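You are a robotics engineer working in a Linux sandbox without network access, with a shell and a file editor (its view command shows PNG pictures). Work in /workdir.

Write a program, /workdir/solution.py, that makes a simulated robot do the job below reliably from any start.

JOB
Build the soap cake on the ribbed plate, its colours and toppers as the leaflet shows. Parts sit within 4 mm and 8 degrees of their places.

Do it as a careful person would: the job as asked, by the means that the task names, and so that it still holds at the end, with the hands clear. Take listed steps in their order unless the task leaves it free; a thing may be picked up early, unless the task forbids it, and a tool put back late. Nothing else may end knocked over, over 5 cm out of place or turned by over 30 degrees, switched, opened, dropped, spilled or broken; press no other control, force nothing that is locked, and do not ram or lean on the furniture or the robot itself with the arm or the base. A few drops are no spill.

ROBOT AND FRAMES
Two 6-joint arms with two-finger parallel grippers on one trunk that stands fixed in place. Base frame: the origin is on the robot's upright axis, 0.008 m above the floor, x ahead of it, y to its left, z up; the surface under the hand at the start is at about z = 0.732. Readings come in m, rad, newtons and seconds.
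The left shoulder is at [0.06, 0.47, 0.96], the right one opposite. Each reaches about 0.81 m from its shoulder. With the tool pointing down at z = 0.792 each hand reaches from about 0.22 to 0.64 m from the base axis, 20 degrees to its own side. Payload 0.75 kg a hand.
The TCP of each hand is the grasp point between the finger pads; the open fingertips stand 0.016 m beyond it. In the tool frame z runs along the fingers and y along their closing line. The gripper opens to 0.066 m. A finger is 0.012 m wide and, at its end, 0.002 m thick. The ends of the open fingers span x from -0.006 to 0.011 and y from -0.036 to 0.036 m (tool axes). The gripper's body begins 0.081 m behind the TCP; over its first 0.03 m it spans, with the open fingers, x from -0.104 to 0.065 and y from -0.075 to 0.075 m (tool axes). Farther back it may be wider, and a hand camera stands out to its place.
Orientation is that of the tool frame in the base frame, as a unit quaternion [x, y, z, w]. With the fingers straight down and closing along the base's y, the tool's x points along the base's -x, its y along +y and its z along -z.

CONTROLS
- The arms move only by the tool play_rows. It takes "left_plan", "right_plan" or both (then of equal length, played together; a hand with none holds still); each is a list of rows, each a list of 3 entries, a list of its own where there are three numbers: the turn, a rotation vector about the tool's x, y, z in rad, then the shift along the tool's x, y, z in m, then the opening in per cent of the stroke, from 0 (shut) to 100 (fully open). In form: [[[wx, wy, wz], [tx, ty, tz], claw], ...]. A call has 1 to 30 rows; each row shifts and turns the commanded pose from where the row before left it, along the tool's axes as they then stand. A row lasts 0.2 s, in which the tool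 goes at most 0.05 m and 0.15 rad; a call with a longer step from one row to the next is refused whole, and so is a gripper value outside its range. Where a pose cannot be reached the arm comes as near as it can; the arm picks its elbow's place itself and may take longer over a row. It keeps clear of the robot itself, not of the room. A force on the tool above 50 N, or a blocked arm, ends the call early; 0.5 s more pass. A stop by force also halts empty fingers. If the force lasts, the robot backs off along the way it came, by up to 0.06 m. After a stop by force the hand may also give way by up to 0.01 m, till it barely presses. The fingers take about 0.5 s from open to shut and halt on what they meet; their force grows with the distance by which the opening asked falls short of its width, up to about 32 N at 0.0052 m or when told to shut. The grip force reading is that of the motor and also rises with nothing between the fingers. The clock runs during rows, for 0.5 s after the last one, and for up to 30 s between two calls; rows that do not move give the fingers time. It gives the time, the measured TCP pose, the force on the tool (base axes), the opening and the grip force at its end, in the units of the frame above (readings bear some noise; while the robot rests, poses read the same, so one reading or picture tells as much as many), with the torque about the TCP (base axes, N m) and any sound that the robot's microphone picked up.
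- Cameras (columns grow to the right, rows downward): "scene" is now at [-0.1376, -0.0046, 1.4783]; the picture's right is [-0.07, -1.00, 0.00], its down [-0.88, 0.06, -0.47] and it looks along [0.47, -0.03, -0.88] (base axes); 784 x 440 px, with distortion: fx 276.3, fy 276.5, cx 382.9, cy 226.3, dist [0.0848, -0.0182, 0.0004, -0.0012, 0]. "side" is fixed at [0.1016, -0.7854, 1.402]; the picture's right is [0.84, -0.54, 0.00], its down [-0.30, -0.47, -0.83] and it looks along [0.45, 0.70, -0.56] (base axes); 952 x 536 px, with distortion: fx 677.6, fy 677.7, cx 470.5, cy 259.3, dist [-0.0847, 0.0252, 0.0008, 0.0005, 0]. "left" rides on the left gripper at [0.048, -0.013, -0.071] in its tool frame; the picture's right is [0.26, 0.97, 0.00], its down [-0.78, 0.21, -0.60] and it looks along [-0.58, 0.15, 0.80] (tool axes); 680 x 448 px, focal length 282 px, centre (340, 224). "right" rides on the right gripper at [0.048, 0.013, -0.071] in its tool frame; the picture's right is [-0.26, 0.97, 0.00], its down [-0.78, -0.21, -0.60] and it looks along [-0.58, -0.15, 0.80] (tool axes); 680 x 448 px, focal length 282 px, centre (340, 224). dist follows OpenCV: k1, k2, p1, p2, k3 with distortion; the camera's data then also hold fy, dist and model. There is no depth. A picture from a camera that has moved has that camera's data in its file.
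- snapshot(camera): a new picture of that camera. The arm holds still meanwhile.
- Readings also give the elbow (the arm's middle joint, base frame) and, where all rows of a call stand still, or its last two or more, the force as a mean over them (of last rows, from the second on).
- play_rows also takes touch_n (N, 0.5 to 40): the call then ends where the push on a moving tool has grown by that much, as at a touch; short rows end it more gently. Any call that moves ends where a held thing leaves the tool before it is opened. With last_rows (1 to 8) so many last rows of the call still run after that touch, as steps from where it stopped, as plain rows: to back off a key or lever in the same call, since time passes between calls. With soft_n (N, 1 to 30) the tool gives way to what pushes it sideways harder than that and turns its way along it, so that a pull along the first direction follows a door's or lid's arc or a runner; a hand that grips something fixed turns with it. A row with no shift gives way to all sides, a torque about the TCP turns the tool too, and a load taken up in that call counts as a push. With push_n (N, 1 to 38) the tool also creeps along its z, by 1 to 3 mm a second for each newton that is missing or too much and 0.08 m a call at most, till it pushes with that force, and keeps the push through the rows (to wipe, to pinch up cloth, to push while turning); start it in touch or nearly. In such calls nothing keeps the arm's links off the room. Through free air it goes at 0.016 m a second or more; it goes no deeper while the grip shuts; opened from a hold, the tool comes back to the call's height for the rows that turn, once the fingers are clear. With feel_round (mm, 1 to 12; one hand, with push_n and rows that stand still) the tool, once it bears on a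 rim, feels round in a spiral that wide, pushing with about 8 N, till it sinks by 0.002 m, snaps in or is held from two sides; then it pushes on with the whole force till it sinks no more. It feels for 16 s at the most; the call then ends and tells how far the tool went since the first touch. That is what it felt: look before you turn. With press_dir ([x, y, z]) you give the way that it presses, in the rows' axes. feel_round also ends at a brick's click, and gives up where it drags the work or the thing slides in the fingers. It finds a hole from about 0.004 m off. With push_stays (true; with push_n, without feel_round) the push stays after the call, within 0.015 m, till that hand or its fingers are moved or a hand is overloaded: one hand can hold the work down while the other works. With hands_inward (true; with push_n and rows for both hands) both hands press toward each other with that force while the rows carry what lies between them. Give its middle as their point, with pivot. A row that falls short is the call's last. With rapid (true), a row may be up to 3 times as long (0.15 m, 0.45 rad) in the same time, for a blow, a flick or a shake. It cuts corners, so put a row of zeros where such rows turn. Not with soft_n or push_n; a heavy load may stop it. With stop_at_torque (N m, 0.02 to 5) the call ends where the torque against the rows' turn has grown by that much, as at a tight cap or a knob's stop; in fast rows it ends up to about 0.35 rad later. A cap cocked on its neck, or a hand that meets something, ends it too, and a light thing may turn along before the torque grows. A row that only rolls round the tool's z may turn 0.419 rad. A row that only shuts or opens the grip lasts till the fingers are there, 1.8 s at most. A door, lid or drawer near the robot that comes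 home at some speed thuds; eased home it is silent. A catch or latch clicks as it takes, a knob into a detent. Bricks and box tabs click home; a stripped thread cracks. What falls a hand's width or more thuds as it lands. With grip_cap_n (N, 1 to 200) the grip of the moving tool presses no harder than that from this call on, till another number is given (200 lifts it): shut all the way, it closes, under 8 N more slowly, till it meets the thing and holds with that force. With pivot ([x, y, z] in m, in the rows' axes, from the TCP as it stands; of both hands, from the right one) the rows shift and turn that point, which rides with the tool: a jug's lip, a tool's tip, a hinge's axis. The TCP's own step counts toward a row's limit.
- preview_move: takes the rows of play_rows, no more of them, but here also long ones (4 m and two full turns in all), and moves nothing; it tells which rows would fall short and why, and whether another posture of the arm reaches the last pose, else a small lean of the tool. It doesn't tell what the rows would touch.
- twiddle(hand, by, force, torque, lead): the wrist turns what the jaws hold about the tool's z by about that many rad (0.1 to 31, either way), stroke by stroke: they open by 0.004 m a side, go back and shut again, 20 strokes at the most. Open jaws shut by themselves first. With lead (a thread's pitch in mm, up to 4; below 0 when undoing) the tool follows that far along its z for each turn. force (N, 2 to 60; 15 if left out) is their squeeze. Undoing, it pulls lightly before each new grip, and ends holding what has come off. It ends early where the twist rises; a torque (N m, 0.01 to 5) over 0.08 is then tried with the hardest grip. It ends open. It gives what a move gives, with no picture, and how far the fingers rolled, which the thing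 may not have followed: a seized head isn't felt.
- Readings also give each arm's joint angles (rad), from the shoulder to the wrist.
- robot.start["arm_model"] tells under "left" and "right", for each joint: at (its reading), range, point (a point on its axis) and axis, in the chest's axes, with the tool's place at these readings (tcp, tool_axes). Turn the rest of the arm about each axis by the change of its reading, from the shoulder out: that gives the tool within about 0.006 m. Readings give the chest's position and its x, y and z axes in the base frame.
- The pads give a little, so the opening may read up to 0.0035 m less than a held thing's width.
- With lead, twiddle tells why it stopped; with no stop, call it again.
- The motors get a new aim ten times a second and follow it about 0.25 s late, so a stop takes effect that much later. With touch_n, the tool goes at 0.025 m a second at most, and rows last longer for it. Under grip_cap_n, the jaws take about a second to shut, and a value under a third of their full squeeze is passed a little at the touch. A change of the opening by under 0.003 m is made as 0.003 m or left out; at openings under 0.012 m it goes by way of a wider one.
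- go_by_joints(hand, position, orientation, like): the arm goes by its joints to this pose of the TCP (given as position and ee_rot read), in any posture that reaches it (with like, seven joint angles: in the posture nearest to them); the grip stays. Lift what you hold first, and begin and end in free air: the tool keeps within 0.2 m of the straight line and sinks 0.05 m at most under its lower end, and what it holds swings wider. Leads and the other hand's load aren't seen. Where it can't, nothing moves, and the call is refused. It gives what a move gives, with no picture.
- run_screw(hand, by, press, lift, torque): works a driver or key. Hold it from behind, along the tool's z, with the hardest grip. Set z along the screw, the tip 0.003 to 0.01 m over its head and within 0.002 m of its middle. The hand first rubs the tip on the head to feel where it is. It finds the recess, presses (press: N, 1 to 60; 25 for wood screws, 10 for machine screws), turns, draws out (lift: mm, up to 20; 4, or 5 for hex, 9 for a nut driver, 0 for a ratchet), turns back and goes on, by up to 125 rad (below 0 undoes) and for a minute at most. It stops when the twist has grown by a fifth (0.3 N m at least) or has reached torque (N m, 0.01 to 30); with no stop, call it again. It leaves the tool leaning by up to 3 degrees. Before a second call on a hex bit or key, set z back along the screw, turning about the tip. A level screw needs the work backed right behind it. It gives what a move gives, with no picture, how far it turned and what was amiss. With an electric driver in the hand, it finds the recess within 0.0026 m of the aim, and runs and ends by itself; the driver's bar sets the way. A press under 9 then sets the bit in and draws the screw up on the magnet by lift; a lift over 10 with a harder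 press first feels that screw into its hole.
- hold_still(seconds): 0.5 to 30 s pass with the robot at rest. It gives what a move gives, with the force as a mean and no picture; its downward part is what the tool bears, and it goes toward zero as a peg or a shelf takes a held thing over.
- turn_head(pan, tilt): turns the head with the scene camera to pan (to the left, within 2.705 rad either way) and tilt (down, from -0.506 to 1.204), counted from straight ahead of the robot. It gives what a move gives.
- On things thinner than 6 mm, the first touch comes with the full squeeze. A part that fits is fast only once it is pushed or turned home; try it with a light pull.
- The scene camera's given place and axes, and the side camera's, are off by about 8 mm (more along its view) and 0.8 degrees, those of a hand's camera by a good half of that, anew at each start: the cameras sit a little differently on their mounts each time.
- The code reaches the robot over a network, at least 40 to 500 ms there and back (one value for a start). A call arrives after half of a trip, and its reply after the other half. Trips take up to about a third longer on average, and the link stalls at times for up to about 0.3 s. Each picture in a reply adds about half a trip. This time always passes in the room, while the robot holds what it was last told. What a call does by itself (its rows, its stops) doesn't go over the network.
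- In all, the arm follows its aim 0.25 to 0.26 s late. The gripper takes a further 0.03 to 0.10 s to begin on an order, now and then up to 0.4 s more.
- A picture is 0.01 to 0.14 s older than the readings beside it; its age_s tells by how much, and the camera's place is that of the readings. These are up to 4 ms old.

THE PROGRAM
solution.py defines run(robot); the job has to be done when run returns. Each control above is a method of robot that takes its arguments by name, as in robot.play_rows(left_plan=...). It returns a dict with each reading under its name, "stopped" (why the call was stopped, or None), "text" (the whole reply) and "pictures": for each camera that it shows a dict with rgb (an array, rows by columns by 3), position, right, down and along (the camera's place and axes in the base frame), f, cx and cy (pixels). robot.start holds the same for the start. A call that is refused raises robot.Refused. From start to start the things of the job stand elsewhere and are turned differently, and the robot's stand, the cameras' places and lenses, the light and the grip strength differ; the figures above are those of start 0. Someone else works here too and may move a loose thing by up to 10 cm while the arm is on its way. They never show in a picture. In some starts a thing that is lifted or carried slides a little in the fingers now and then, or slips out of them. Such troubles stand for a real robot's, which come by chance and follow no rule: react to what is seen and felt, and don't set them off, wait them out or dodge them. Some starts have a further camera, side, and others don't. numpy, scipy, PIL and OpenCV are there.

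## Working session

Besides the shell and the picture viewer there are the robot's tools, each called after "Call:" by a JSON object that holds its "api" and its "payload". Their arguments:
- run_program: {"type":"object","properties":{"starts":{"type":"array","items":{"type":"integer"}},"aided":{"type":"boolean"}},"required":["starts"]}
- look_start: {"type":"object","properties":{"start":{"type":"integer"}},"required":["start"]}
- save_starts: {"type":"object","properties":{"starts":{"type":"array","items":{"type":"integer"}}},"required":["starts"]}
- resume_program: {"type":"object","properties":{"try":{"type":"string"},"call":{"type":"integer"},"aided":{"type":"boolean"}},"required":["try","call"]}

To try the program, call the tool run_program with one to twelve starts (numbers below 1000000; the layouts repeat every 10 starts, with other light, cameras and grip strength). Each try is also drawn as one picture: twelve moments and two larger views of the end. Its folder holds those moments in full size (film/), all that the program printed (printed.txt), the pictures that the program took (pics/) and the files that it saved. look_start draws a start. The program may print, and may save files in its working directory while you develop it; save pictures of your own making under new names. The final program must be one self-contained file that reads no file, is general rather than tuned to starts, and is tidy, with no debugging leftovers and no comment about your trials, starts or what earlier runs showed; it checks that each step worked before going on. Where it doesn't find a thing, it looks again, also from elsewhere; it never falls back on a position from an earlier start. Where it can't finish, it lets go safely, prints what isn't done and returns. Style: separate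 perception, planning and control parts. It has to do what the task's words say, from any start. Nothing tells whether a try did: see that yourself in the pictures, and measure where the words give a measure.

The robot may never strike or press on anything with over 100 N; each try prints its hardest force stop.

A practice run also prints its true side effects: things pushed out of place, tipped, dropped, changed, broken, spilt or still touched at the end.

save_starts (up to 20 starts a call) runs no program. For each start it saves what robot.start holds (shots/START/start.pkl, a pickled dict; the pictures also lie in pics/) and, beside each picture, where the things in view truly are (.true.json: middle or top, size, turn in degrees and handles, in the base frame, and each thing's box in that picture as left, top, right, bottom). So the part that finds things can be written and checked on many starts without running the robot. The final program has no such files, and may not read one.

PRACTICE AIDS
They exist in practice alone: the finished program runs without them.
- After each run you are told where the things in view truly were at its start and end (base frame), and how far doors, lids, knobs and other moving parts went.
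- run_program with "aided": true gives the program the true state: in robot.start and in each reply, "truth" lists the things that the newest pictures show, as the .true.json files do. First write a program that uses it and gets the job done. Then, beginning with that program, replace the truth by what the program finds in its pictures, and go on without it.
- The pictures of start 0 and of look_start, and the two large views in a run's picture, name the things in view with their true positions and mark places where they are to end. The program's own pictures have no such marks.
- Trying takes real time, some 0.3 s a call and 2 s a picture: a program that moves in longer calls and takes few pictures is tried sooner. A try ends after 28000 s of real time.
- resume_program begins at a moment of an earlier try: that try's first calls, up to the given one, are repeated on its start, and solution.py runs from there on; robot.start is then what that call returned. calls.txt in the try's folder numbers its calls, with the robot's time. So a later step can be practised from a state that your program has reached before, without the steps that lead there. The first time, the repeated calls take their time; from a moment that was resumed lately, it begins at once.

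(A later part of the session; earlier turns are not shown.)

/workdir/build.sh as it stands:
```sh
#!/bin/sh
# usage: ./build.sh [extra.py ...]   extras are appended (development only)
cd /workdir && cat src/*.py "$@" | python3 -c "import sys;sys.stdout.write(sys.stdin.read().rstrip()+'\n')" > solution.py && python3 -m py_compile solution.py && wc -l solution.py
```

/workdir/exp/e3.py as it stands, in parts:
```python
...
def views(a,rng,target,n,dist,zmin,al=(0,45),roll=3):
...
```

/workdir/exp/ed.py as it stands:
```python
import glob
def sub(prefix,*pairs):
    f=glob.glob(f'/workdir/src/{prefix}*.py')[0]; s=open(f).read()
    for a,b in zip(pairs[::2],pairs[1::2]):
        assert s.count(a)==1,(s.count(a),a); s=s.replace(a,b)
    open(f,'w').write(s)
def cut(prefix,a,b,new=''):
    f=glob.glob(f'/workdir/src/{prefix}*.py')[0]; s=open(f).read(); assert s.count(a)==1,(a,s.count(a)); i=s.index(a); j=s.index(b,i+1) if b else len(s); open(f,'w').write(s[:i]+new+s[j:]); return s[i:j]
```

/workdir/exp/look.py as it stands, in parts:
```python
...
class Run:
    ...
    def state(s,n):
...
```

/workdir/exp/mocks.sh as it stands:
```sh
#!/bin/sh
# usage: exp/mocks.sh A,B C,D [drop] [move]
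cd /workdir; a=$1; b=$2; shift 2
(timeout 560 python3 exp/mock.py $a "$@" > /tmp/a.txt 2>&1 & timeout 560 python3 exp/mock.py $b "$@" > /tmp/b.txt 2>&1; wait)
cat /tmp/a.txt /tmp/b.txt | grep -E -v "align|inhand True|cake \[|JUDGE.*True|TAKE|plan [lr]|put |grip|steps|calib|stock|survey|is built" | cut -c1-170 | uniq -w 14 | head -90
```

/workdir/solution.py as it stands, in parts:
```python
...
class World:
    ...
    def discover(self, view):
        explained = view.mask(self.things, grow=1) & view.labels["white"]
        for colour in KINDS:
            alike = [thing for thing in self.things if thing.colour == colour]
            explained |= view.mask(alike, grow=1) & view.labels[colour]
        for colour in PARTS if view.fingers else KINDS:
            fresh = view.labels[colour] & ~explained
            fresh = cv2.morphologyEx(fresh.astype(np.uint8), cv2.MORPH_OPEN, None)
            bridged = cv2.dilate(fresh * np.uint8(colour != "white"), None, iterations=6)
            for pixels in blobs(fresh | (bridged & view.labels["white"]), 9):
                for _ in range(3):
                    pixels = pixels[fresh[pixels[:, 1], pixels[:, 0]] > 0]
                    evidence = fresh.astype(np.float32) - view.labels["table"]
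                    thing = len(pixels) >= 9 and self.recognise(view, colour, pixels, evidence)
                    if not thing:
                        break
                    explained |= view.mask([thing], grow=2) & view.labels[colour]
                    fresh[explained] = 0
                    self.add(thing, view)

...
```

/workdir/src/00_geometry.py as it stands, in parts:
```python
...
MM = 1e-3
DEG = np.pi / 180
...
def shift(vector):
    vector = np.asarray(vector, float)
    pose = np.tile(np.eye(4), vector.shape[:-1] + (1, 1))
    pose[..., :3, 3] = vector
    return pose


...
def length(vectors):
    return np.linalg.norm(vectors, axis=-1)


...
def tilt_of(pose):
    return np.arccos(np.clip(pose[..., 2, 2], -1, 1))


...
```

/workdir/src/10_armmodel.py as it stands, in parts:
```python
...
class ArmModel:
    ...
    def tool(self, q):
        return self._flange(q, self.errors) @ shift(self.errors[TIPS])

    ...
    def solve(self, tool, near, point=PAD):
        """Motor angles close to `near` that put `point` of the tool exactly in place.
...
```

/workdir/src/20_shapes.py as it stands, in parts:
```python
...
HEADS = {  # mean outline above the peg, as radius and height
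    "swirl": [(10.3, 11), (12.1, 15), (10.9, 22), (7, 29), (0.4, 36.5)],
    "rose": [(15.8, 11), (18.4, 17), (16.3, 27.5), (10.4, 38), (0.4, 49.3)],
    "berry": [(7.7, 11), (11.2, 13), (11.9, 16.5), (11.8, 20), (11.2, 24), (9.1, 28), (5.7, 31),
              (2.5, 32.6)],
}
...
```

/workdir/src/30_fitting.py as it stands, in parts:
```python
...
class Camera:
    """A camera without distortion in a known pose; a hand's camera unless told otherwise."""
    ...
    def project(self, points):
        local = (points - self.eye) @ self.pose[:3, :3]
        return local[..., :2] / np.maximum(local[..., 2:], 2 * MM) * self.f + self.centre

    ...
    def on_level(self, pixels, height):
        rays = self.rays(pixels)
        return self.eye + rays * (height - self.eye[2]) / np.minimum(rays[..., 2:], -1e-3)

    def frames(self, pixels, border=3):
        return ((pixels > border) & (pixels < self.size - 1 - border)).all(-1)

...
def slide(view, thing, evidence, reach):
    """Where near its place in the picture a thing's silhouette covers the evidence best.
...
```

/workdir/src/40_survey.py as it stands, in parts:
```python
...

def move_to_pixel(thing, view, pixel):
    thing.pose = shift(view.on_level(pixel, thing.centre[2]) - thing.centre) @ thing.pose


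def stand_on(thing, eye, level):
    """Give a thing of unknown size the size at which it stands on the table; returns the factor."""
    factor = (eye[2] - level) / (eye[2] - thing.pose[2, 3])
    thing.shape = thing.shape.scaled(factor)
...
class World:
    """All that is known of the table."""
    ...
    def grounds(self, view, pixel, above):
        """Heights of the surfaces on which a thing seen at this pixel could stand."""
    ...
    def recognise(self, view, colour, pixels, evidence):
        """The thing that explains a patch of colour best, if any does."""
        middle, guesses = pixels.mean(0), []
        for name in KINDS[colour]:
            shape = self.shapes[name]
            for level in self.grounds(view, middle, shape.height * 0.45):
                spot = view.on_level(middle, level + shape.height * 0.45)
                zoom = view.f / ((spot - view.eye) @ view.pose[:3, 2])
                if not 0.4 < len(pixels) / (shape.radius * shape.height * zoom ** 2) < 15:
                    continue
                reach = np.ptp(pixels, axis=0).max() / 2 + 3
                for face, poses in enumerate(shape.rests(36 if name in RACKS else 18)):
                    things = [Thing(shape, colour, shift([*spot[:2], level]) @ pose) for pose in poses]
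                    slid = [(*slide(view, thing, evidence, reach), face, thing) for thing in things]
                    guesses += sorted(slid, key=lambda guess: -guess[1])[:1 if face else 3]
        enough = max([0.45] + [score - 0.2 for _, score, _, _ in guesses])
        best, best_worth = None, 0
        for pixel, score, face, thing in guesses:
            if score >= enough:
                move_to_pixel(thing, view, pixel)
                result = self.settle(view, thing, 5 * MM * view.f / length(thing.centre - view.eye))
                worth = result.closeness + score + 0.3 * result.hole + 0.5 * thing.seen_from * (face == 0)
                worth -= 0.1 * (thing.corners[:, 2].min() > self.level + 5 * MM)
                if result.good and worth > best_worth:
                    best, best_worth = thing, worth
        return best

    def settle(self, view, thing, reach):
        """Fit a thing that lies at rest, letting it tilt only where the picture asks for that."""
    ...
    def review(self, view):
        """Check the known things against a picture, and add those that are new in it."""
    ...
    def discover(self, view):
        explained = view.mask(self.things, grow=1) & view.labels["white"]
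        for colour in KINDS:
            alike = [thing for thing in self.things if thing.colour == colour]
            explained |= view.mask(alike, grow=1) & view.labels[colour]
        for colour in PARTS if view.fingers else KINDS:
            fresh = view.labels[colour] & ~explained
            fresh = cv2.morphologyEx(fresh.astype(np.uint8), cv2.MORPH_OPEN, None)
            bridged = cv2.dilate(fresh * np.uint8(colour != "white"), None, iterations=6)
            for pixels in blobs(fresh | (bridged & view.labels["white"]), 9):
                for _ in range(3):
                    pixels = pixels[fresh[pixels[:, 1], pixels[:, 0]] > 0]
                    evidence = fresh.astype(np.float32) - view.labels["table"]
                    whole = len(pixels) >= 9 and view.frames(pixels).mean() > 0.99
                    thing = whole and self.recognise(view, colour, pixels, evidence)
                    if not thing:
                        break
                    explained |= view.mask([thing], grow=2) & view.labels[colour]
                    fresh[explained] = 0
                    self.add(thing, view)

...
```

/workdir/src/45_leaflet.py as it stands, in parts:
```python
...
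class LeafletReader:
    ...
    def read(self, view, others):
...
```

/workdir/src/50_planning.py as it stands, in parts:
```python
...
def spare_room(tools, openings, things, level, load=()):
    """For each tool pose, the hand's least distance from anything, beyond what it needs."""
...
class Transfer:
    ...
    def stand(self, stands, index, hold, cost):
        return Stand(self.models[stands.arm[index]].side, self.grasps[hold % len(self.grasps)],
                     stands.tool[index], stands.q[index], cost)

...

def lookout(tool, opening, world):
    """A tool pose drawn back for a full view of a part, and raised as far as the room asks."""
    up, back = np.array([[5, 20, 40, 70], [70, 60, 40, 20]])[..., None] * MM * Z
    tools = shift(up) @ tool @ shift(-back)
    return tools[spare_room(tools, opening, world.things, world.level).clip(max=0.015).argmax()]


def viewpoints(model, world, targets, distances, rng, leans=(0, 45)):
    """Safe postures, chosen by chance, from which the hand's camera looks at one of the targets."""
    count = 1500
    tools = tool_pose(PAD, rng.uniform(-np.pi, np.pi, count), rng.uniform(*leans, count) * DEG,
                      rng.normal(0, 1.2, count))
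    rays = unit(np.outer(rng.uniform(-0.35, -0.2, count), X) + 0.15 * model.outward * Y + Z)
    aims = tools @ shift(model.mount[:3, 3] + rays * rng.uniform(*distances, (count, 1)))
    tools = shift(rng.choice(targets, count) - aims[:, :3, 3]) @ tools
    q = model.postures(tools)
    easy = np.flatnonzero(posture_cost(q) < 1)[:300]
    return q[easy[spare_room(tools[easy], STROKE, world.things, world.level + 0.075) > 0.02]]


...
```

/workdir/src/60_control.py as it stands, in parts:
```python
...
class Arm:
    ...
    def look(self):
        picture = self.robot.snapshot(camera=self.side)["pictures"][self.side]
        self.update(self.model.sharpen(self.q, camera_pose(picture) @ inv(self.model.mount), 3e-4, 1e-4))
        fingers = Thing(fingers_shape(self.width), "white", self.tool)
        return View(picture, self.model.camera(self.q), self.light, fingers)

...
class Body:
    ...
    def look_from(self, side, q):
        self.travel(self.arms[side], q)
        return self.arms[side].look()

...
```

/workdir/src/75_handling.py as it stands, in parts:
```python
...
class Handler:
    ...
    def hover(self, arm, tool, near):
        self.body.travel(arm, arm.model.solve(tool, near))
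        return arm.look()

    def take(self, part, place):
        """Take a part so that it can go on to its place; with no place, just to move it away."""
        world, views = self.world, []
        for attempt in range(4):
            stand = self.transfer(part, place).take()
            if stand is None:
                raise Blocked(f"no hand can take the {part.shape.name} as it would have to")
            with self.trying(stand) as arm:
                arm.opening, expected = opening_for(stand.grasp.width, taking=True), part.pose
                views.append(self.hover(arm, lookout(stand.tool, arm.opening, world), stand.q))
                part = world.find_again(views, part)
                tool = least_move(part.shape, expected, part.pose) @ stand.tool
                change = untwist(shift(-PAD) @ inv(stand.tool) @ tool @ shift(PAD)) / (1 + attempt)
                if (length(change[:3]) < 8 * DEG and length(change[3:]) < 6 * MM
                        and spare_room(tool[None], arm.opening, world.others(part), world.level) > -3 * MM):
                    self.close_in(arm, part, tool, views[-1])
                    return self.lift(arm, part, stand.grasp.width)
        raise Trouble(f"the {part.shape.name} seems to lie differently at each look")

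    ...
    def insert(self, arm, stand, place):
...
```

```bash
cd /workdir && (timeout 400 python3 exp/mock.py 9 > /tmp/a.txt 2>&1; grep -v -E "align|inhand True|cake \[" /tmp/a.txt | cut -c1-170 | head -40)
```

```text
[72] calib [ 0.488 -0.01   0.75 ] yaw 6.2 scale 1.025 20 misfit [0.3 0.4 0.6]
[72] calib [ 0.488 -0.01   0.75 ] yaw 6.2 scale 1.026 27 misfit [0.4 0.4 0.6]
[72] stock {'rack of 5': 1, 'rack of 4': 1, 'wedge': 8, 'rose': 1, 'core': 1, 'berry': 4, 'swirl': 4}
[85] steps pink26 purple37 yellow04 green15 brownN white0246 red1357 pinkN
[94] steps pink26 purple37 yellow04 green15 brownN white0246 red1357 pinkN
[94] TAKE the pink wedge in slot 2 ('pink', 'wedge') [0.559 0.171 0.773] tilt 0
[94]   plan left famfull skew0 lean10 cost1.6 q[-0.47  1.17  0.52 -0.15  1.42  1.98]
Looking again: the wedge is not where it was seen.
[102] survey [ 0.488 -0.01   0.75 ] {'rack of 5': 1, 'rack of 4': 1, 'wedge': 7, 'rose': 1, 'core': 1, 'berry': 4, 'swirl': 4}
[105]   JUDGE wedge 2 False [-0.5  0.2  0.7  0.1 -1.4 -1.4] sup 0.20 79
[105]   JUDGE wedge 6 False [-1.9 -0.4  0.   1.  -0.3  1.7] sup 0.07 54
[105] TAKE the pink wedge in slot 2 ('pink', 'wedge') [ 0.781 -0.298  0.774] tilt 0
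[105]   plan right famhigh side skew0 lean50 cost16.4 q[ 0.31  1.16  0.79 -0.55  0.35  0.79]
Looking again: the wedge is not where it was seen.
[115] survey [ 0.487 -0.01   0.75 ] {'rack of 5': 1, 'rack of 4': 1, 'rose': 1, 'wedge': 6, 'core': 1, 'berry': 4, 'swirl': 4}
[118]   JUDGE wedge 2 False [-6.2  2.4 -2.5  1.1 -1.9  0.6] sup 0.28 81
[118]   JUDGE wedge 6 False [-4.2 -1.1 -0.4 -1.8 -5.1  1.4] sup 0.14 81
[122] survey [ 0.487 -0.01   0.75 ] {'rack of 5': 1, 'rack of 4': 1, 'rose': 1, 'wedge': 6, 'core': 1, 'berry': 4, 'swirl': 4}
[134] TAKE the pink wedge in slot 2 ('pink', 'wedge') [ 0.777 -0.303  0.774] tilt 0
[134]   plan right famside skew0 lean50 cost18.7 q[ 0.3   1.16  0.83 -0.61  0.33  0.85]
Looking again: the wedge is not where it was seen.
[142] survey [ 0.487 -0.01   0.75 ] {'wedge': 6, 'core': 1, 'berry': 4, 'swirl': 4, 'rose': 1, 'rack of 5': 1, 'rack of 4': 1}
[145]   JUDGE wedge 2 False [ 1.1  1.6 -1.1 -1.3  0.2 -1.6] sup 0.09 95
[145]   JUDGE wedge 6 False [ 2.1 -2.5 -0.6  1.6  1.6 -2.2] sup 0.24 91
[149] survey [ 0.487 -0.01   0.75 ] {'wedge': 6, 'core': 1, 'berry': 4, 'swirl': 4, 'rose': 1, 'rack of 5': 1, 'rack of 4': 1}
[154] TAKE the pink wedge in slot 2 ('pink', 'wedge') [0.563 0.171 0.774] tilt 0
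[154]   plan left famfull skew-6 lean-10 cost1.8 q[-0.44  1.07  0.74 -0.2   1.22 -1.07]
[164]   grip 51.5
[166]   put True left famfull skew-6 lean-10 cost1.1 q[-0.85  1.15  0.56  0.21  1.32  2.11]
[180]   JUDGE wedge 2 True [ 0.4  0.1  0.  -0.1  0.1  0.6] sup 1.00 46
[184] survey [ 0.487 -0.01   0.75 ] {'wedge': 6, 'core': 1, 'berry': 4, 'swirl': 4, 'rose': 1, 'rack of 5': 1, 'rack of 4': 1}
[214] TAKE the pink wedge in slot 6 ('pink', 'wedge') [ 0.777 -0.303  0.774] tilt 0
[214]   plan right famhigh side skew0 lean50 cost20.8 q[ 0.3   1.14  0.83 -0.59  0.35  0.83]
Looking again: the wedge is not where it was seen.
[222] survey [ 0.487 -0.01   0.75 ] {'berry': 4, 'swirl': 4, 'wedge': 6, 'rose': 1, 'rack of 5': 1, 'core': 1, 'rack of 4': 1}
[225]   JUDGE wedge 6 False [ 0.  -3.3 -1.3  0.9 -0.6 -0.7] sup 0.25 51
[229] survey [ 0.487 -0.01   0.75 ] {'berry': 4, 'swirl': 4, 'wedge': 6, 'rose': 1, 'rack of 5': 1, 'core': 1, 'rack of 4': 1}
[254] TAKE the pink wedge in slot 6 ('pink', 'wedge') [ 0.777 -0.303  0.775] tilt 0
[254]   plan right famhigh side skew0 lean50 cost23.8 q[ 0.3   1.14  0.84 -0.59  0.34  0.84]
Looking again: the wedge is not where it was seen.
```

```bash
cd /workdir && python3 exp/look.py /tmp/mock9 o 95-99 106-112 135-139 215-219
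```

```text
(no output)
```

View /workdir/view/a.png

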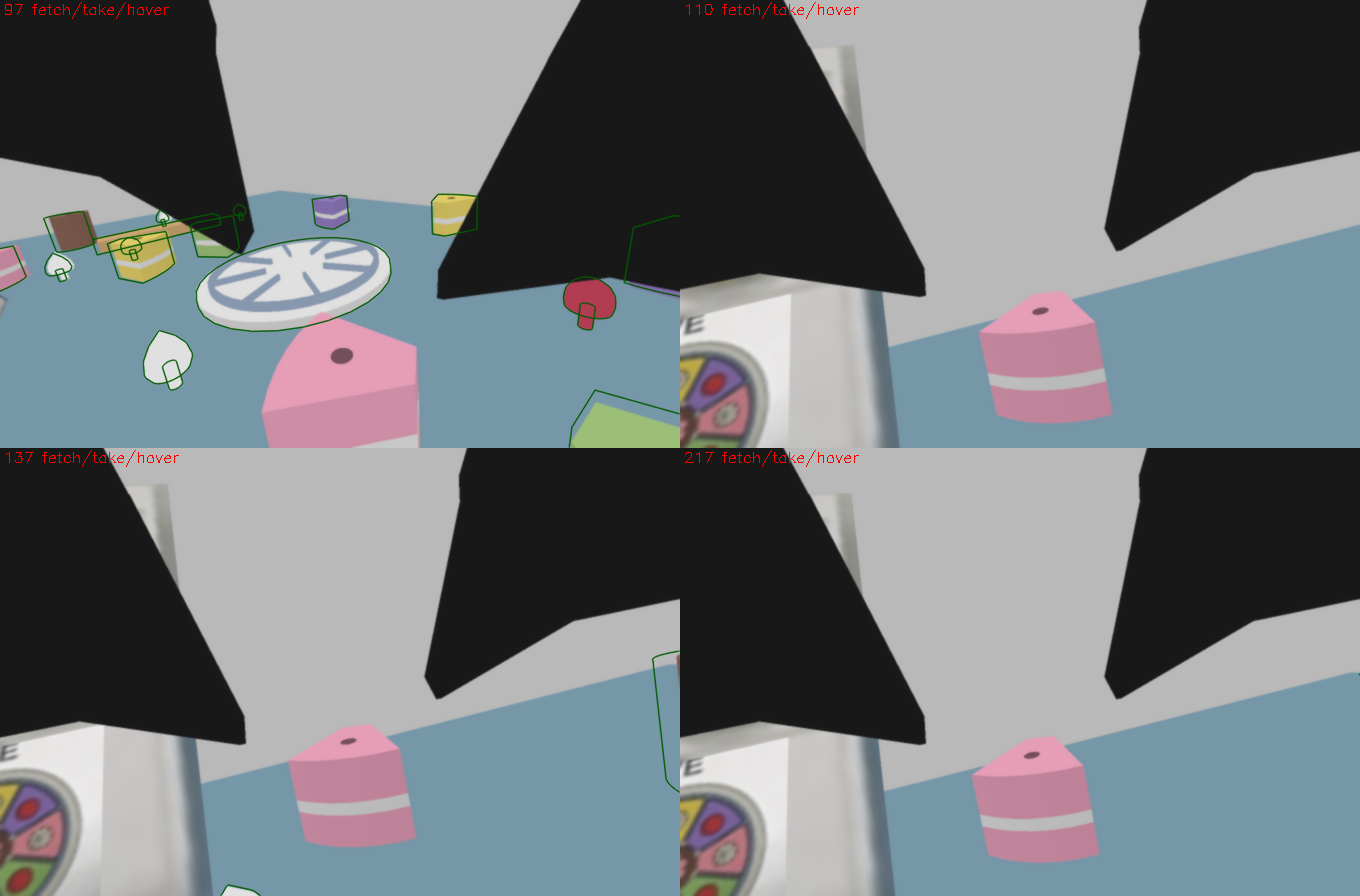

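```bash
cd /workdir && cat > exp/j1.py <<'E'
import sys; a=sys.argv; sys.argv=a[:1]
exec(open('/workdir/exp/look.py').read().split("\nif __name__")[0])
R=Run(a[1]); v,w=R.state(int(a[2]))
_f=fit
def fit(*x,**k):
    r=_f(*x,**k); print('  fit',x[1][0].kind,x[1][0].centre,int(tilt_of(x[1][0].pose)/DEG),r.shown,r.count,round(r.closeness,2)); return r
_r=World.recognise
def rec(s,view,c,p,e):
    print('rec',c,len(p),p.mean(0),s.grounds(view,p.mean(0),.02),view.on_level(p.mean(0),s.level+.02)); t=_r(s,view,c,p,e); print(t and (t.kind,t.centre)); return t
World.recognise=rec
w.review(v); print([(t.kind,t.centre) for t in w.loose if t.colour=='pink'])
E
python3 exp/j1.py /tmp/mock9 110; cat src/20_shapes.py
```

```text
rec pink 11906 [313.668  87.461] [np.float64(0.7501972296894011)] [ 0.774 -0.3    0.77 ]
  fit ('pink', 'wedge') [ 0.773 -0.298  0.775] 0 93 37 0.33
  fit ('pink', 'wedge') [ 0.773 -0.303  0.775] 0 99 50 0.44
  fit ('pink', 'wedge') [ 0.772 -0.3    0.775] 0 78 38 0.39
  fit ('pink', 'wedge') [ 0.773 -0.298  0.774] 179 77 29 0.31
  fit ('pink', 'wedge') [ 0.776 -0.302  0.77 ] 89 57 13 0.21
  fit ('pink', 'wedge') [ 0.776 -0.303  0.772] 90 72 10 0.08
  fit ('pink', 'wedge') [ 0.774 -0.302  0.777] 89 99 19 0.17
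  fit ('pink', 'wedge') [ 0.757 -0.293  0.781] 90 78 22 0.23
  fit ('pink', 'rose') [ 0.788 -0.318  0.776] 0 51 20 0.35
  fit ('pink', 'rose') [ 0.812 -0.317  0.773] 42 59 9 0.12
  fit ('pink', 'rose') [ 0.803 -0.323  0.767] 112 53 13 0.21
None
rec pink 1627 [631.862  32.514] [np.float64(0.7501972296894011)] [ 0.809 -0.116  0.77 ]
None
rec pink 80 [654.038  55.737] [np.float64(0.7501972296894011)] [ 0.853 -0.068  0.77 ]
None
rec pink 75 [637.72  70.48] [np.float64(0.7501972296894011)] [ 0.875 -0.061  0.77 ]
None
rec pink 29 [670.207  37.379] [np.float64(0.7501972296894011)] [ 0.83  -0.078  0.77 ]
None
rec purple 1492 [643.086  64.869] [np.float64(0.7501972296894011)] [ 0.865 -0.064  0.77 ]
None
rec brown 403 [633.337  31.856] [np.float64(0.7501972296894011)] [ 0.809 -0.115  0.77 ]
None
rec red 276 [645.721  63.069] [np.float64(0.7501972296894011)] [ 0.863 -0.065  0.77 ]
None
rec white 1450 [310.506  66.079] [np.float64(0.7501972296894011)] [ 0.755 -0.297  0.77 ]
None
rec white 247 [633.105  32.514] [np.float64(0.7501972296894011)] [ 0.81  -0.115  0.77 ]
None
rec white 19 [662.105  34.579] [np.float64(0.7501972296894011)] [ 0.823 -0.089  0.77 ]
None
rec white 9 [664.  12.] [np.float64(0.7501972296894011)] [ 0.796 -0.111  0.77 ]
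None
[(('pink', 'rose'), array([0.483, 0.425, 0.776]))]
# =============================================================================
# Models: the things on the table
# =============================================================================

# Proportions of the kit; its size is measured anew at each run.
PLATE = dict(radius=98, brim=8, floor=8.9, rim_in=81.9, rim_out=86.3, rim=15,
             rib_from=32.3, rib_width=2.65, rib=14.45)
WEDGE = dict(inner=28.15, hole_at=56.3, outer=80.5, gap=2.28, height=44.7, hole=4.47,
             band_low=16.5, band_high=22.7)
CORE = dict(radius=26.5, height=61.2, hole=4.4)
PEG = dict(radius=3.5, height=11)
HEADS = {  # mean outline above the peg, as radius and height
    "swirl": [(10.3, 11), (12.1, 15), (10.9, 22), (7, 29), (0.4, 36.5)],
    "rose": [(15.8, 11), (18.4, 17), (16.3, 27.5), (10.4, 38), (0.4, 49.3)],
    "berry": [(7.7, 11), (11.2, 13), (11.9, 16.5), (11.8, 20), (11.2, 24), (9.1, 28), (5.7, 31),
              (2.5, 32.6)],
}
LYING = {"swirl": (60, 112), "rose": (46, 112), "berry": (64,)}   # degrees from upright
RACK = dict(pitch=50, width=44, height=19)

# The leaflet's layout, in widths of the sheet from the middle of its lower edge.
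SHEET_HEIGHT = 0.707
SHEET_LEAN = 28.5 * DEG
PANEL_COLUMNS = np.linspace(-0.476, 0.476, 5)
PANEL_ROWS = np.linspace(0.635, 0.024, 4)
ICON_INSET = np.array([0.026, 0.022])
TOP_VIEW, TOP_VIEW_RADIUS = np.array([0.297, 0.111]), 0.068

# What tells an edge in a picture: the thing's colour ends, it gets darker, the shade changes
# on the thing, or it changes from the thing to one of the same colour behind it.
PAINT, SHADE, CREASE, FAINT = range(4)
EDGE = np.dtype([(name, float, 3) for name in ("point", "along", "outward", "front", "back")]
                + [("sign", int), ("rough", float)])


def marks(points, along, outward, front, back=None, sign=PAINT, rough=0.0):
    """Points of an edge, which shows where the face `front` is seen and `back` is not."""
    edge = np.zeros(len(points), EDGE)
    values = points, along, outward, front, -front if back is None else back, sign, rough
    for name, value in zip(EDGE.names, values):
        edge[name] = value
    return edge


def corner(points, one, other, inward=False):
    """The edge between two faces, as an outline from either side."""
    outward = (one + other) * (-1 if inward else 1)
    return [marks(points, np.cross(one, other), outward, *faces)
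            for faces in ((one, other), (other, one))]


def crease(points, one, other):
    return marks(points, np.cross(one, other), one - other, one, -other, CREASE)


def hole_edge(radius, height):
    spokes = ring(16)
    return marks(spokes * radius + height * Z, np.cross(Z, spokes), -spokes, Z, sign=SHADE)


def between(start, end, count):
    return start + np.outer((np.arange(count) + 0.7) / (count + 0.4), end - start)


def lathe(profile, sides=24):
    return Solid(np.vstack([ring(sides) * radius + height * Z for radius, height in profile]))


@dataclass(eq=False)
class Shape:
    """A kind of thing. Its frame has z up and the origin in its underside."""
    name: str
    solids: list
    edges: list
    roughness: tuple = ()           # of each solid's outline, where the solids are round
    undersides: tuple = (-Z,)       # directions that can point down at rest
    period: float = 2 * np.pi       # of its symmetry about z; 0 if it is round

    def __post_init__(self):
        self.corners = np.vstack([solid.corners for solid in self.solids])
        self.height = self.corners[:, 2].max()
        self.centre = self.height / 2 * Z
        self.radius = length(self.corners - self.centre).max()

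    def scaled(self, factor):
        edges = [edge.copy() for edge in self.edges]
        for edge in edges:
            edge["point"] *= factor
        return replace(self, edges=edges,
                       solids=[Solid(solid.corners * factor) for solid in self.solids])

    def rests(self, turns):
        """For each underside, the poses in which it lies on it with its centre over the origin."""
        poses = []
        for down in self.undersides:
            lying = turn(1, np.arccos(-down[2])) @ turn(2, -heading(down))
            lying[:3, 3] = -np.r_[carry(lying, self.centre)[:2], min(self.corners @ lying[2, :3])]
            period = self.period if abs(down[2]) == 1 else 2 * np.pi
            poses.append(turn(2, np.arange(turns if period else 1) * period / turns) @ lying)
        return poses

    def edges_from(self, eye):
        """Its edges that face an eye, given in the shape's own frame."""
        outlines = [marks(*solid.outline(eye), unit(eye - solid.centre), rough=rough)
                    for solid, rough in zip(self.solids, self.roughness)]
        edges = np.concatenate(self.edges + outlines)
        sight = unit(eye - edges["point"])
        front, back = ((edges[face] * sight).sum(1) for face in ("front", "back"))
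        edges = edges[(front > 0.1) & (back < -0.1 * (edges["sign"] == CREASE))]
        for solid in self.solids[:-1]:
            edges = edges[~solid.hides(eye, edges["point"], -0.2 * MM)]
        return edges


def plate_shape(radius, brim, floor, rim_in, rim_out, rim, rib_from, rib_width, rib):
    spokes = ring(96, 0.5)
    edges = corner(spokes * radius + brim * Z, spokes, Z) + corner(spokes * radius, spokes, -Z)
    walls = [(spokes * rim_out, spokes, rim), (spokes * rim_in, -spokes, rim)]
    for along, side in product(ring(8, 0.5), (1, -1)):
        face = side * np.cross(Z, along)
        walls.append((between(along * rib_from, along * rim_in * 0.94, 10) + face * rib_width / 2,
                      face, rib))
    for foot, face, height in walls:
        edges += corner(foot + height * Z, face, Z, inward=True)
        edges += corner(foot + floor * Z, face, -Z, inward=True)
    body = lathe([(radius, 0), (radius, brim), (rim_out, floor)], 32)
    return Shape("plate", [body], edges, period=np.pi / 4)


def wedge_shape(inner, hole_at, outer, gap, height, hole, band_low, band_high):
    half = np.pi / 8
    narrow = inner * np.tan(half) - gap / np.cos(half)
    arc = np.linspace(-1, 1, 7) * (half - np.arcsin(gap / outer))
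    plan = np.array([[inner, narrow, 0], [inner, -narrow, 0]]
                    + [[outer * np.cos(a), outer * np.sin(a), 0] for a in arc]) - hole_at * X
    ends = np.roll(plan, -1, 0)
    faces = unit(np.cross(ends - plan, Z))
    edges = [hole_edge(hole, height)]
    for start, end, face, before in zip(plan, ends, faces, np.roll(faces, 1, 0)):
        line = between(start, end, round(length(end - start) / outer * 20))
        for level, band, cap in ((height, band_high, Z), (0, band_low, -Z)):
            edges += corner(line + level * Z, face, cap) + [crease(line + level * Z, face, cap)]
            edges.append(marks(line[::2] + band * Z, end - start, -cap, face))
        edges += corner(between(start, start + height * Z, 10), face, before)
    return Shape("wedge", [Solid(np.vstack([plan, plan + height * Z]))], edges,
                 undersides=(-Z, Z, faces[1], faces[-1], X, -X))


def core_shape(radius, height, hole):
    body = lathe([(radius, 0), (radius, height)], 48)
    spokes = ring(32)
    edges = [hole_edge(hole, height), crease(spokes * radius + height * Z, spokes, Z),
             crease(spokes * radius, spokes, -Z)]
    return Shape("core", [body], edges, (0,), (-Z, Z, X), period=0)


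def topper_shape(name, radius, height):
    profile = np.array(HEADS[name]) * MM
    solids = [lathe(profile), lathe([(radius, 0), (radius, height * 1.3)])]
    rough = profile[:, 0].max() * (0.015 if name == "berry" else 0.05)
    undersides = (-Z, *(np.sin(a * DEG) * X - np.cos(a * DEG) * Z for a in LYING[name]))
    return Shape(name, solids, [], (rough, 0), undersides, period=0)


def rack_shape(holes, pitch, width, height):
    plan = ring(4, 0.5) * [holes * pitch, width, 0] / np.sqrt(2)
    edges = []
    for start, end in zip(plan, np.roll(plan, -1, 0)):
        line, face = between(start, end, 10), unit(np.cross(end - start, Z))
        edges += corner(line, face, -Z) + corner(line + height * Z, face, Z)
    return Shape(f"rack of {holes}", [Solid(np.vstack([plan, plan + height * Z]))], edges,
                 period=np.pi)


def fingers_shape(width):
    """The fingers as their own hand's camera sees them, in the tool frame."""
    lines = [((-1.5, 0, 15.5), (-16, 4.1, -24.5), X), ((-1.5, 0, 15.5), (8.5, 0, 15.5), -Z),
             ((8.5, 1.7, 15.5), (14.5, 14.8, -14.5), -Y)]
    edges = []
    for side, (start, end, darker) in product((1, -1), lines):
        start, end = (np.array([start, end]) * MM + width / 2 * Y) * [1, side, 1]
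        edges.append(marks(between(start, end, 14), end - start, darker * [1, side, 1], -Z,
                           sign=SHADE))
    return Shape("fingers", finger_solids(width), edges)


OPEN_FINGERS = fingers_shape(STROKE)


def on_sheet(spots, width):
    """Places on the leaflet's print, in the leaflet's frame, whose x points behind it."""
    return np.asarray(spots) * width @ [-Y, np.sin(SHEET_LEAN) * X + np.cos(SHEET_LEAN) * Z]


def leaflet_shape(width):
    right, up = on_sheet(np.eye(2), 1)
    edges = []

    def line(start, end, outward, **look):
        start, end = on_sheet([start, end], width)
        edges.append(marks(between(start, end, 20), end - start, outward, np.cross(right, up),
                           **look))

    line((-0.5, 0), (0.5, 0), -up)
    for side in (1, -1):
        line((side / 2, 0), (side / 2, SHEET_HEIGHT / 4), side * right)
        for x in PANEL_COLUMNS:
            line((x, PANEL_ROWS[0]), (x, PANEL_ROWS[2]), side * right, sign=SHADE, rough=0.7 * MM)
        for y in PANEL_ROWS:
            line((PANEL_COLUMNS[0], y), (PANEL_COLUMNS[-1], y), side * up, sign=SHADE,
                 rough=0.7 * MM)
    sheet = on_sheet(list(product((-0.5, 0.5), (0, SHEET_HEIGHT))), width)
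    return Shape("leaflet", [Solid(np.vstack([sheet, sheet * [1.2, 1, 0]]))], edges)


def kit_shapes(scale):
    def metres(proportions):
        return {name: value * MM for name, value in proportions.items()}

    shapes = [plate_shape(**metres(PLATE)), wedge_shape(**metres(WEDGE)),
              core_shape(**metres(CORE)), *(topper_shape(name, **metres(PEG)) for name in HEADS),
              *(rack_shape(holes, **metres(RACK)) for holes in (4, 5))]
    return {shape.name: shape.scaled(scale) for shape in shapes}


def least_move(shape, start, end):
    """The move that takes a shape from one pose to another, with no needless spin if it is round."""
    if shape.period:
        return end @ inv(start)
    return shift(end[:3, 3]) @ swing(start[:3, 2], end[:3, 2]) @ shift(-start[:3, 3])


def at_rest(shape, pose, level):
    """The pose into which a shape settles on a level surface."""
    down = min((pose[:3, :3] @ side for side in shape.undersides), key=lambda side: side[2])
    if shape.period or pose[2, 2] > 0.9:
        pose = about(carry(pose, shape.centre), swing(down, -Z)) @ pose
    return shift((level - carry(pose, shape.corners)[:, 2].min()) * Z) @ pose


def centred(shape, in_hand):
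    """The pose in the tool frame into which closing fingers push a shape."""
    across = carry(in_hand, shape.corners)[:, 1]
    return shift(-(across.min() + across.max()) / 2 * Y) @ in_hand


@dataclass(eq=False)
class Thing:
    shape: Shape
    colour: str
    pose: np.ndarray
    seen_from: float = np.inf       # distance of the nearest look at it so far

    @property
    def centre(self):
        return carry(self.pose, self.shape.centre)

    @property
    def corners(self):
        return carry(self.pose, self.shape.corners)

    @property
    def kind(self):
        return self.colour, self.shape.name

    def distance(self, points):
        local = carry(inv(self.pose), points)
        return np.min([solid.distance(local) for solid in self.shape.solids], axis=0)

    def hides(self, eye, points, margin):
        hidden = np.zeros(len(points), bool)
        aside = length(np.cross(unit(points - eye), self.centre - eye))
        near = aside < self.shape.radius + margin
        if near.any():
            back = inv(self.pose)
            for solid in self.shape.solids:
                hidden[near] |= solid.hides(carry(back, eye), carry(back, points[near]), margin)
        return hidden


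@dataclass(frozen=True)
class Place:
    """A place in the cake. Slots count leftward from the far one; None is the middle."""
    colour: str
    name: str
    slot: int | None

    @property
    def kind(self):
        return self.colour, self.name

    def __str__(self):
        where = "the middle" if self.slot is None else f"slot {self.slot}"
        return f"the {self.colour} {self.name} in {where}"
```

```bash
cd /workdir && cat > /tmp/e.py <<'E'
import sys; sys.path.insert(0,'/workdir/exp')
from ed import *
cut('50','def lookout(','def viewpoints(','''def lookout(model, world, stand, part, opening):
    """A posture drawn back from a grasp, with room for the hand and a full view of the part."""
    def worth(q):
        camera = Camera(model.camera(q))
        room = spare_room(model.tool(q)[None], opening, world.things, world.level)[0]
        return min(room, 0.015) / 0.01 + camera.frames(camera.project(part.corners), 25).mean()

    tools = [shift(up * MM * Z) @ stand.tool @ shift((aside * X - back * Z) * MM)
             for aside in (0, 20, 40) for up, back in ((5, 70), (20, 60), (40, 40), (70, 20))]
    return max((model.solve(tool, stand.q) for tool in tools), key=worth)


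''')
sub('75','''                views.append(self.hover(arm, lookout(stand.tool, arm.opening, world), stand.q))
''','''                posture = lookout(arm.model, world, stand, part, arm.opening)
                views.append(self.body.look_from(arm.side, posture))
''')
sub('40','''                    guesses += sorted(slid, key=lambda guess: -guess[1])[:1 if face else 3]
''','''                    guesses += sorted(slid, key=lambda guess: -guess[1])[:(1 if face else 3) * breadth]
''','''        middle, guesses = pixels.mean(0), []
''','''        middle, guesses, breadth = pixels.mean(0), [], 3 if len(pixels) > 1500 else 1
''','''                move_to_pixel(thing, view, pixel)
                result = self.settle(view, thing, 5 * MM * view.f / length(thing.centre - view.eye))
''','''                move_to_pixel(thing, view, pixel)
                reach = 5 * MM * view.f / length(thing.centre - view.eye)
                if breadth > 1:
                    pixel, score = slide(view, thing, evidence, 2 * reach)
                    move_to_pixel(thing, view, pixel)
                result = self.settle(view, thing, reach)
''','''                    whole = len(pixels) >= 9 and view.frames(pixels).mean() > 0.99
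                    thing = whole and self.recognise(view, colour, pixels, evidence)
''','''                    thing = len(pixels) >= 9 and self.recognise(view, colour, pixels, evidence)
''','''                if result.good and worth > best_worth:
''','''                framed = view.frames(view.project(thing.corners)).mean()
                if result.good and worth > best_worth and framed > (0.9 if thing.shape.name in HEADS else 0.6):
''')
E
python3 /tmp/e.py; python3 exp/j1.py /tmp/mock9 110 | head -40
```

```text
rec pink 11906 [313.668  87.461] [np.float64(0.7501972296894011)] [ 0.774 -0.3    0.77 ]
  fit ('pink', 'wedge') [ 0.773 -0.298  0.775] 0 93 37 0.33
  fit ('pink', 'wedge') [ 0.773 -0.303  0.775] 0 99 50 0.44
  fit ('pink', 'wedge') [ 0.771 -0.299  0.775] 0 78 37 0.37
  fit ('pink', 'wedge') [ 0.777 -0.303  0.774] 0 91 91 0.98
  fit ('pink', 'wedge') [ 0.773 -0.298  0.774] 0 81 38 0.37
  fit ('pink', 'wedge') [ 0.771 -0.303  0.774] 0 99 37 0.3
  fit ('pink', 'wedge') [ 0.779 -0.303  0.77 ] 0 99 34 0.3
  fit ('pink', 'wedge') [ 0.777 -0.303  0.774] 0 91 91 0.98
  fit ('pink', 'wedge') [ 0.771 -0.303  0.774] 0 99 36 0.3
  fit ('pink', 'wedge') [ 0.773 -0.298  0.774] 179 77 29 0.31
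  fit ('pink', 'wedge') [ 0.77  -0.302  0.774] 179 83 40 0.47
  fit ('pink', 'wedge') [ 0.772 -0.298  0.774] 179 63 28 0.38
  fit ('pink', 'wedge') [ 0.776 -0.302  0.77 ] 89 55 11 0.18
  fit ('pink', 'wedge') [ 0.778 -0.301  0.768] 89 65 19 0.27
  fit ('pink', 'wedge') [ 0.775 -0.308  0.77 ] 90 76 22 0.27
  fit ('pink', 'wedge') [ 0.775 -0.302  0.771] 89 71 13 0.15
  fit ('pink', 'wedge') [ 0.778 -0.301  0.768] 90 81 19 0.21
  fit ('pink', 'wedge') [ 0.775 -0.308  0.77 ] 89 76 22 0.27
  fit ('pink', 'wedge') [ 0.774 -0.302  0.777] 89 99 19 0.17
  fit ('pink', 'wedge') [ 0.773 -0.302  0.777] 90 83 19 0.21
  fit ('pink', 'wedge') [ 0.775 -0.307  0.774] 89 76 22 0.26
  fit ('pink', 'wedge') [ 0.757 -0.293  0.781] 90 78 22 0.23
  fit ('pink', 'wedge') [ 0.757 -0.293  0.781] 89 79 23 0.24
  fit ('pink', 'wedge') [ 0.762 -0.302  0.778] 89 57 10 0.15
  fit ('pink', 'rose') [ 0.788 -0.318  0.776] 0 51 21 0.36
  fit ('pink', 'rose') [ 0.787 -0.316  0.772] 43 55 20 0.24
  fit ('pink', 'rose') [ 0.782 -0.314  0.771] 46 51 19 0.24
  fit ('pink', 'rose') [ 0.789 -0.316  0.772] 44 59 18 0.24
  fit ('pink', 'rose') [ 0.828 -0.321  0.768] 118 52 15 0.23
  fit ('pink', 'rose') [ 0.794 -0.32   0.767] 112 63 18 0.23
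  fit ('pink', 'rose') [ 0.828 -0.315  0.767] 113 55 12 0.17
(('pink', 'wedge'), array([ 0.777, -0.303,  0.774]))
rec pink 1627 [631.862  32.514] [np.float64(0.7501972296894011)] [ 0.809 -0.116  0.77 ]
None
rec pink 116 [676.681  20.353] [] [ 0.809 -0.093  0.77 ]
None
rec pink 80 [654.038  55.737] [np.float64(0.7501972296894011)] [ 0.853 -0.068  0.77 ]
None
rec pink 75 [637.72  70.48] [np.float64(0.7501972296894011)] [ 0.875 -0.061  0.77 ]
```

```bash
cd /workdir && exp/mocks.sh 9,2,7 19,4,6
```

```text
[666] cpu 79
== start 9 seated 18 calls 667 snaps 188 81
[358]     inhand False [-0.  0.  0. -0. -0.  0.] sup 0.37 16
Looking again: the swirl is not in the fingers as it was.
[629] cpu 94
== start 2 seated 18 calls 630 snaps 184 101
[654] cpu 81
== start 7 seated 18 calls 655 snaps 185 82
[636] cpu 82
== start 19 seated 18 calls 637 snaps 186 84
[667] cpu 96
== start 4 seated 18 calls 668 snaps 197 102
[723] cpu 95
== start 6 seated 18 calls 724 snaps 214 99
```

```bash
cd /workdir && rm -rf bak/src_c && cp -r src bak/src_c && ./build.sh exp/dev.py
```

```text
2562 solution.py
```

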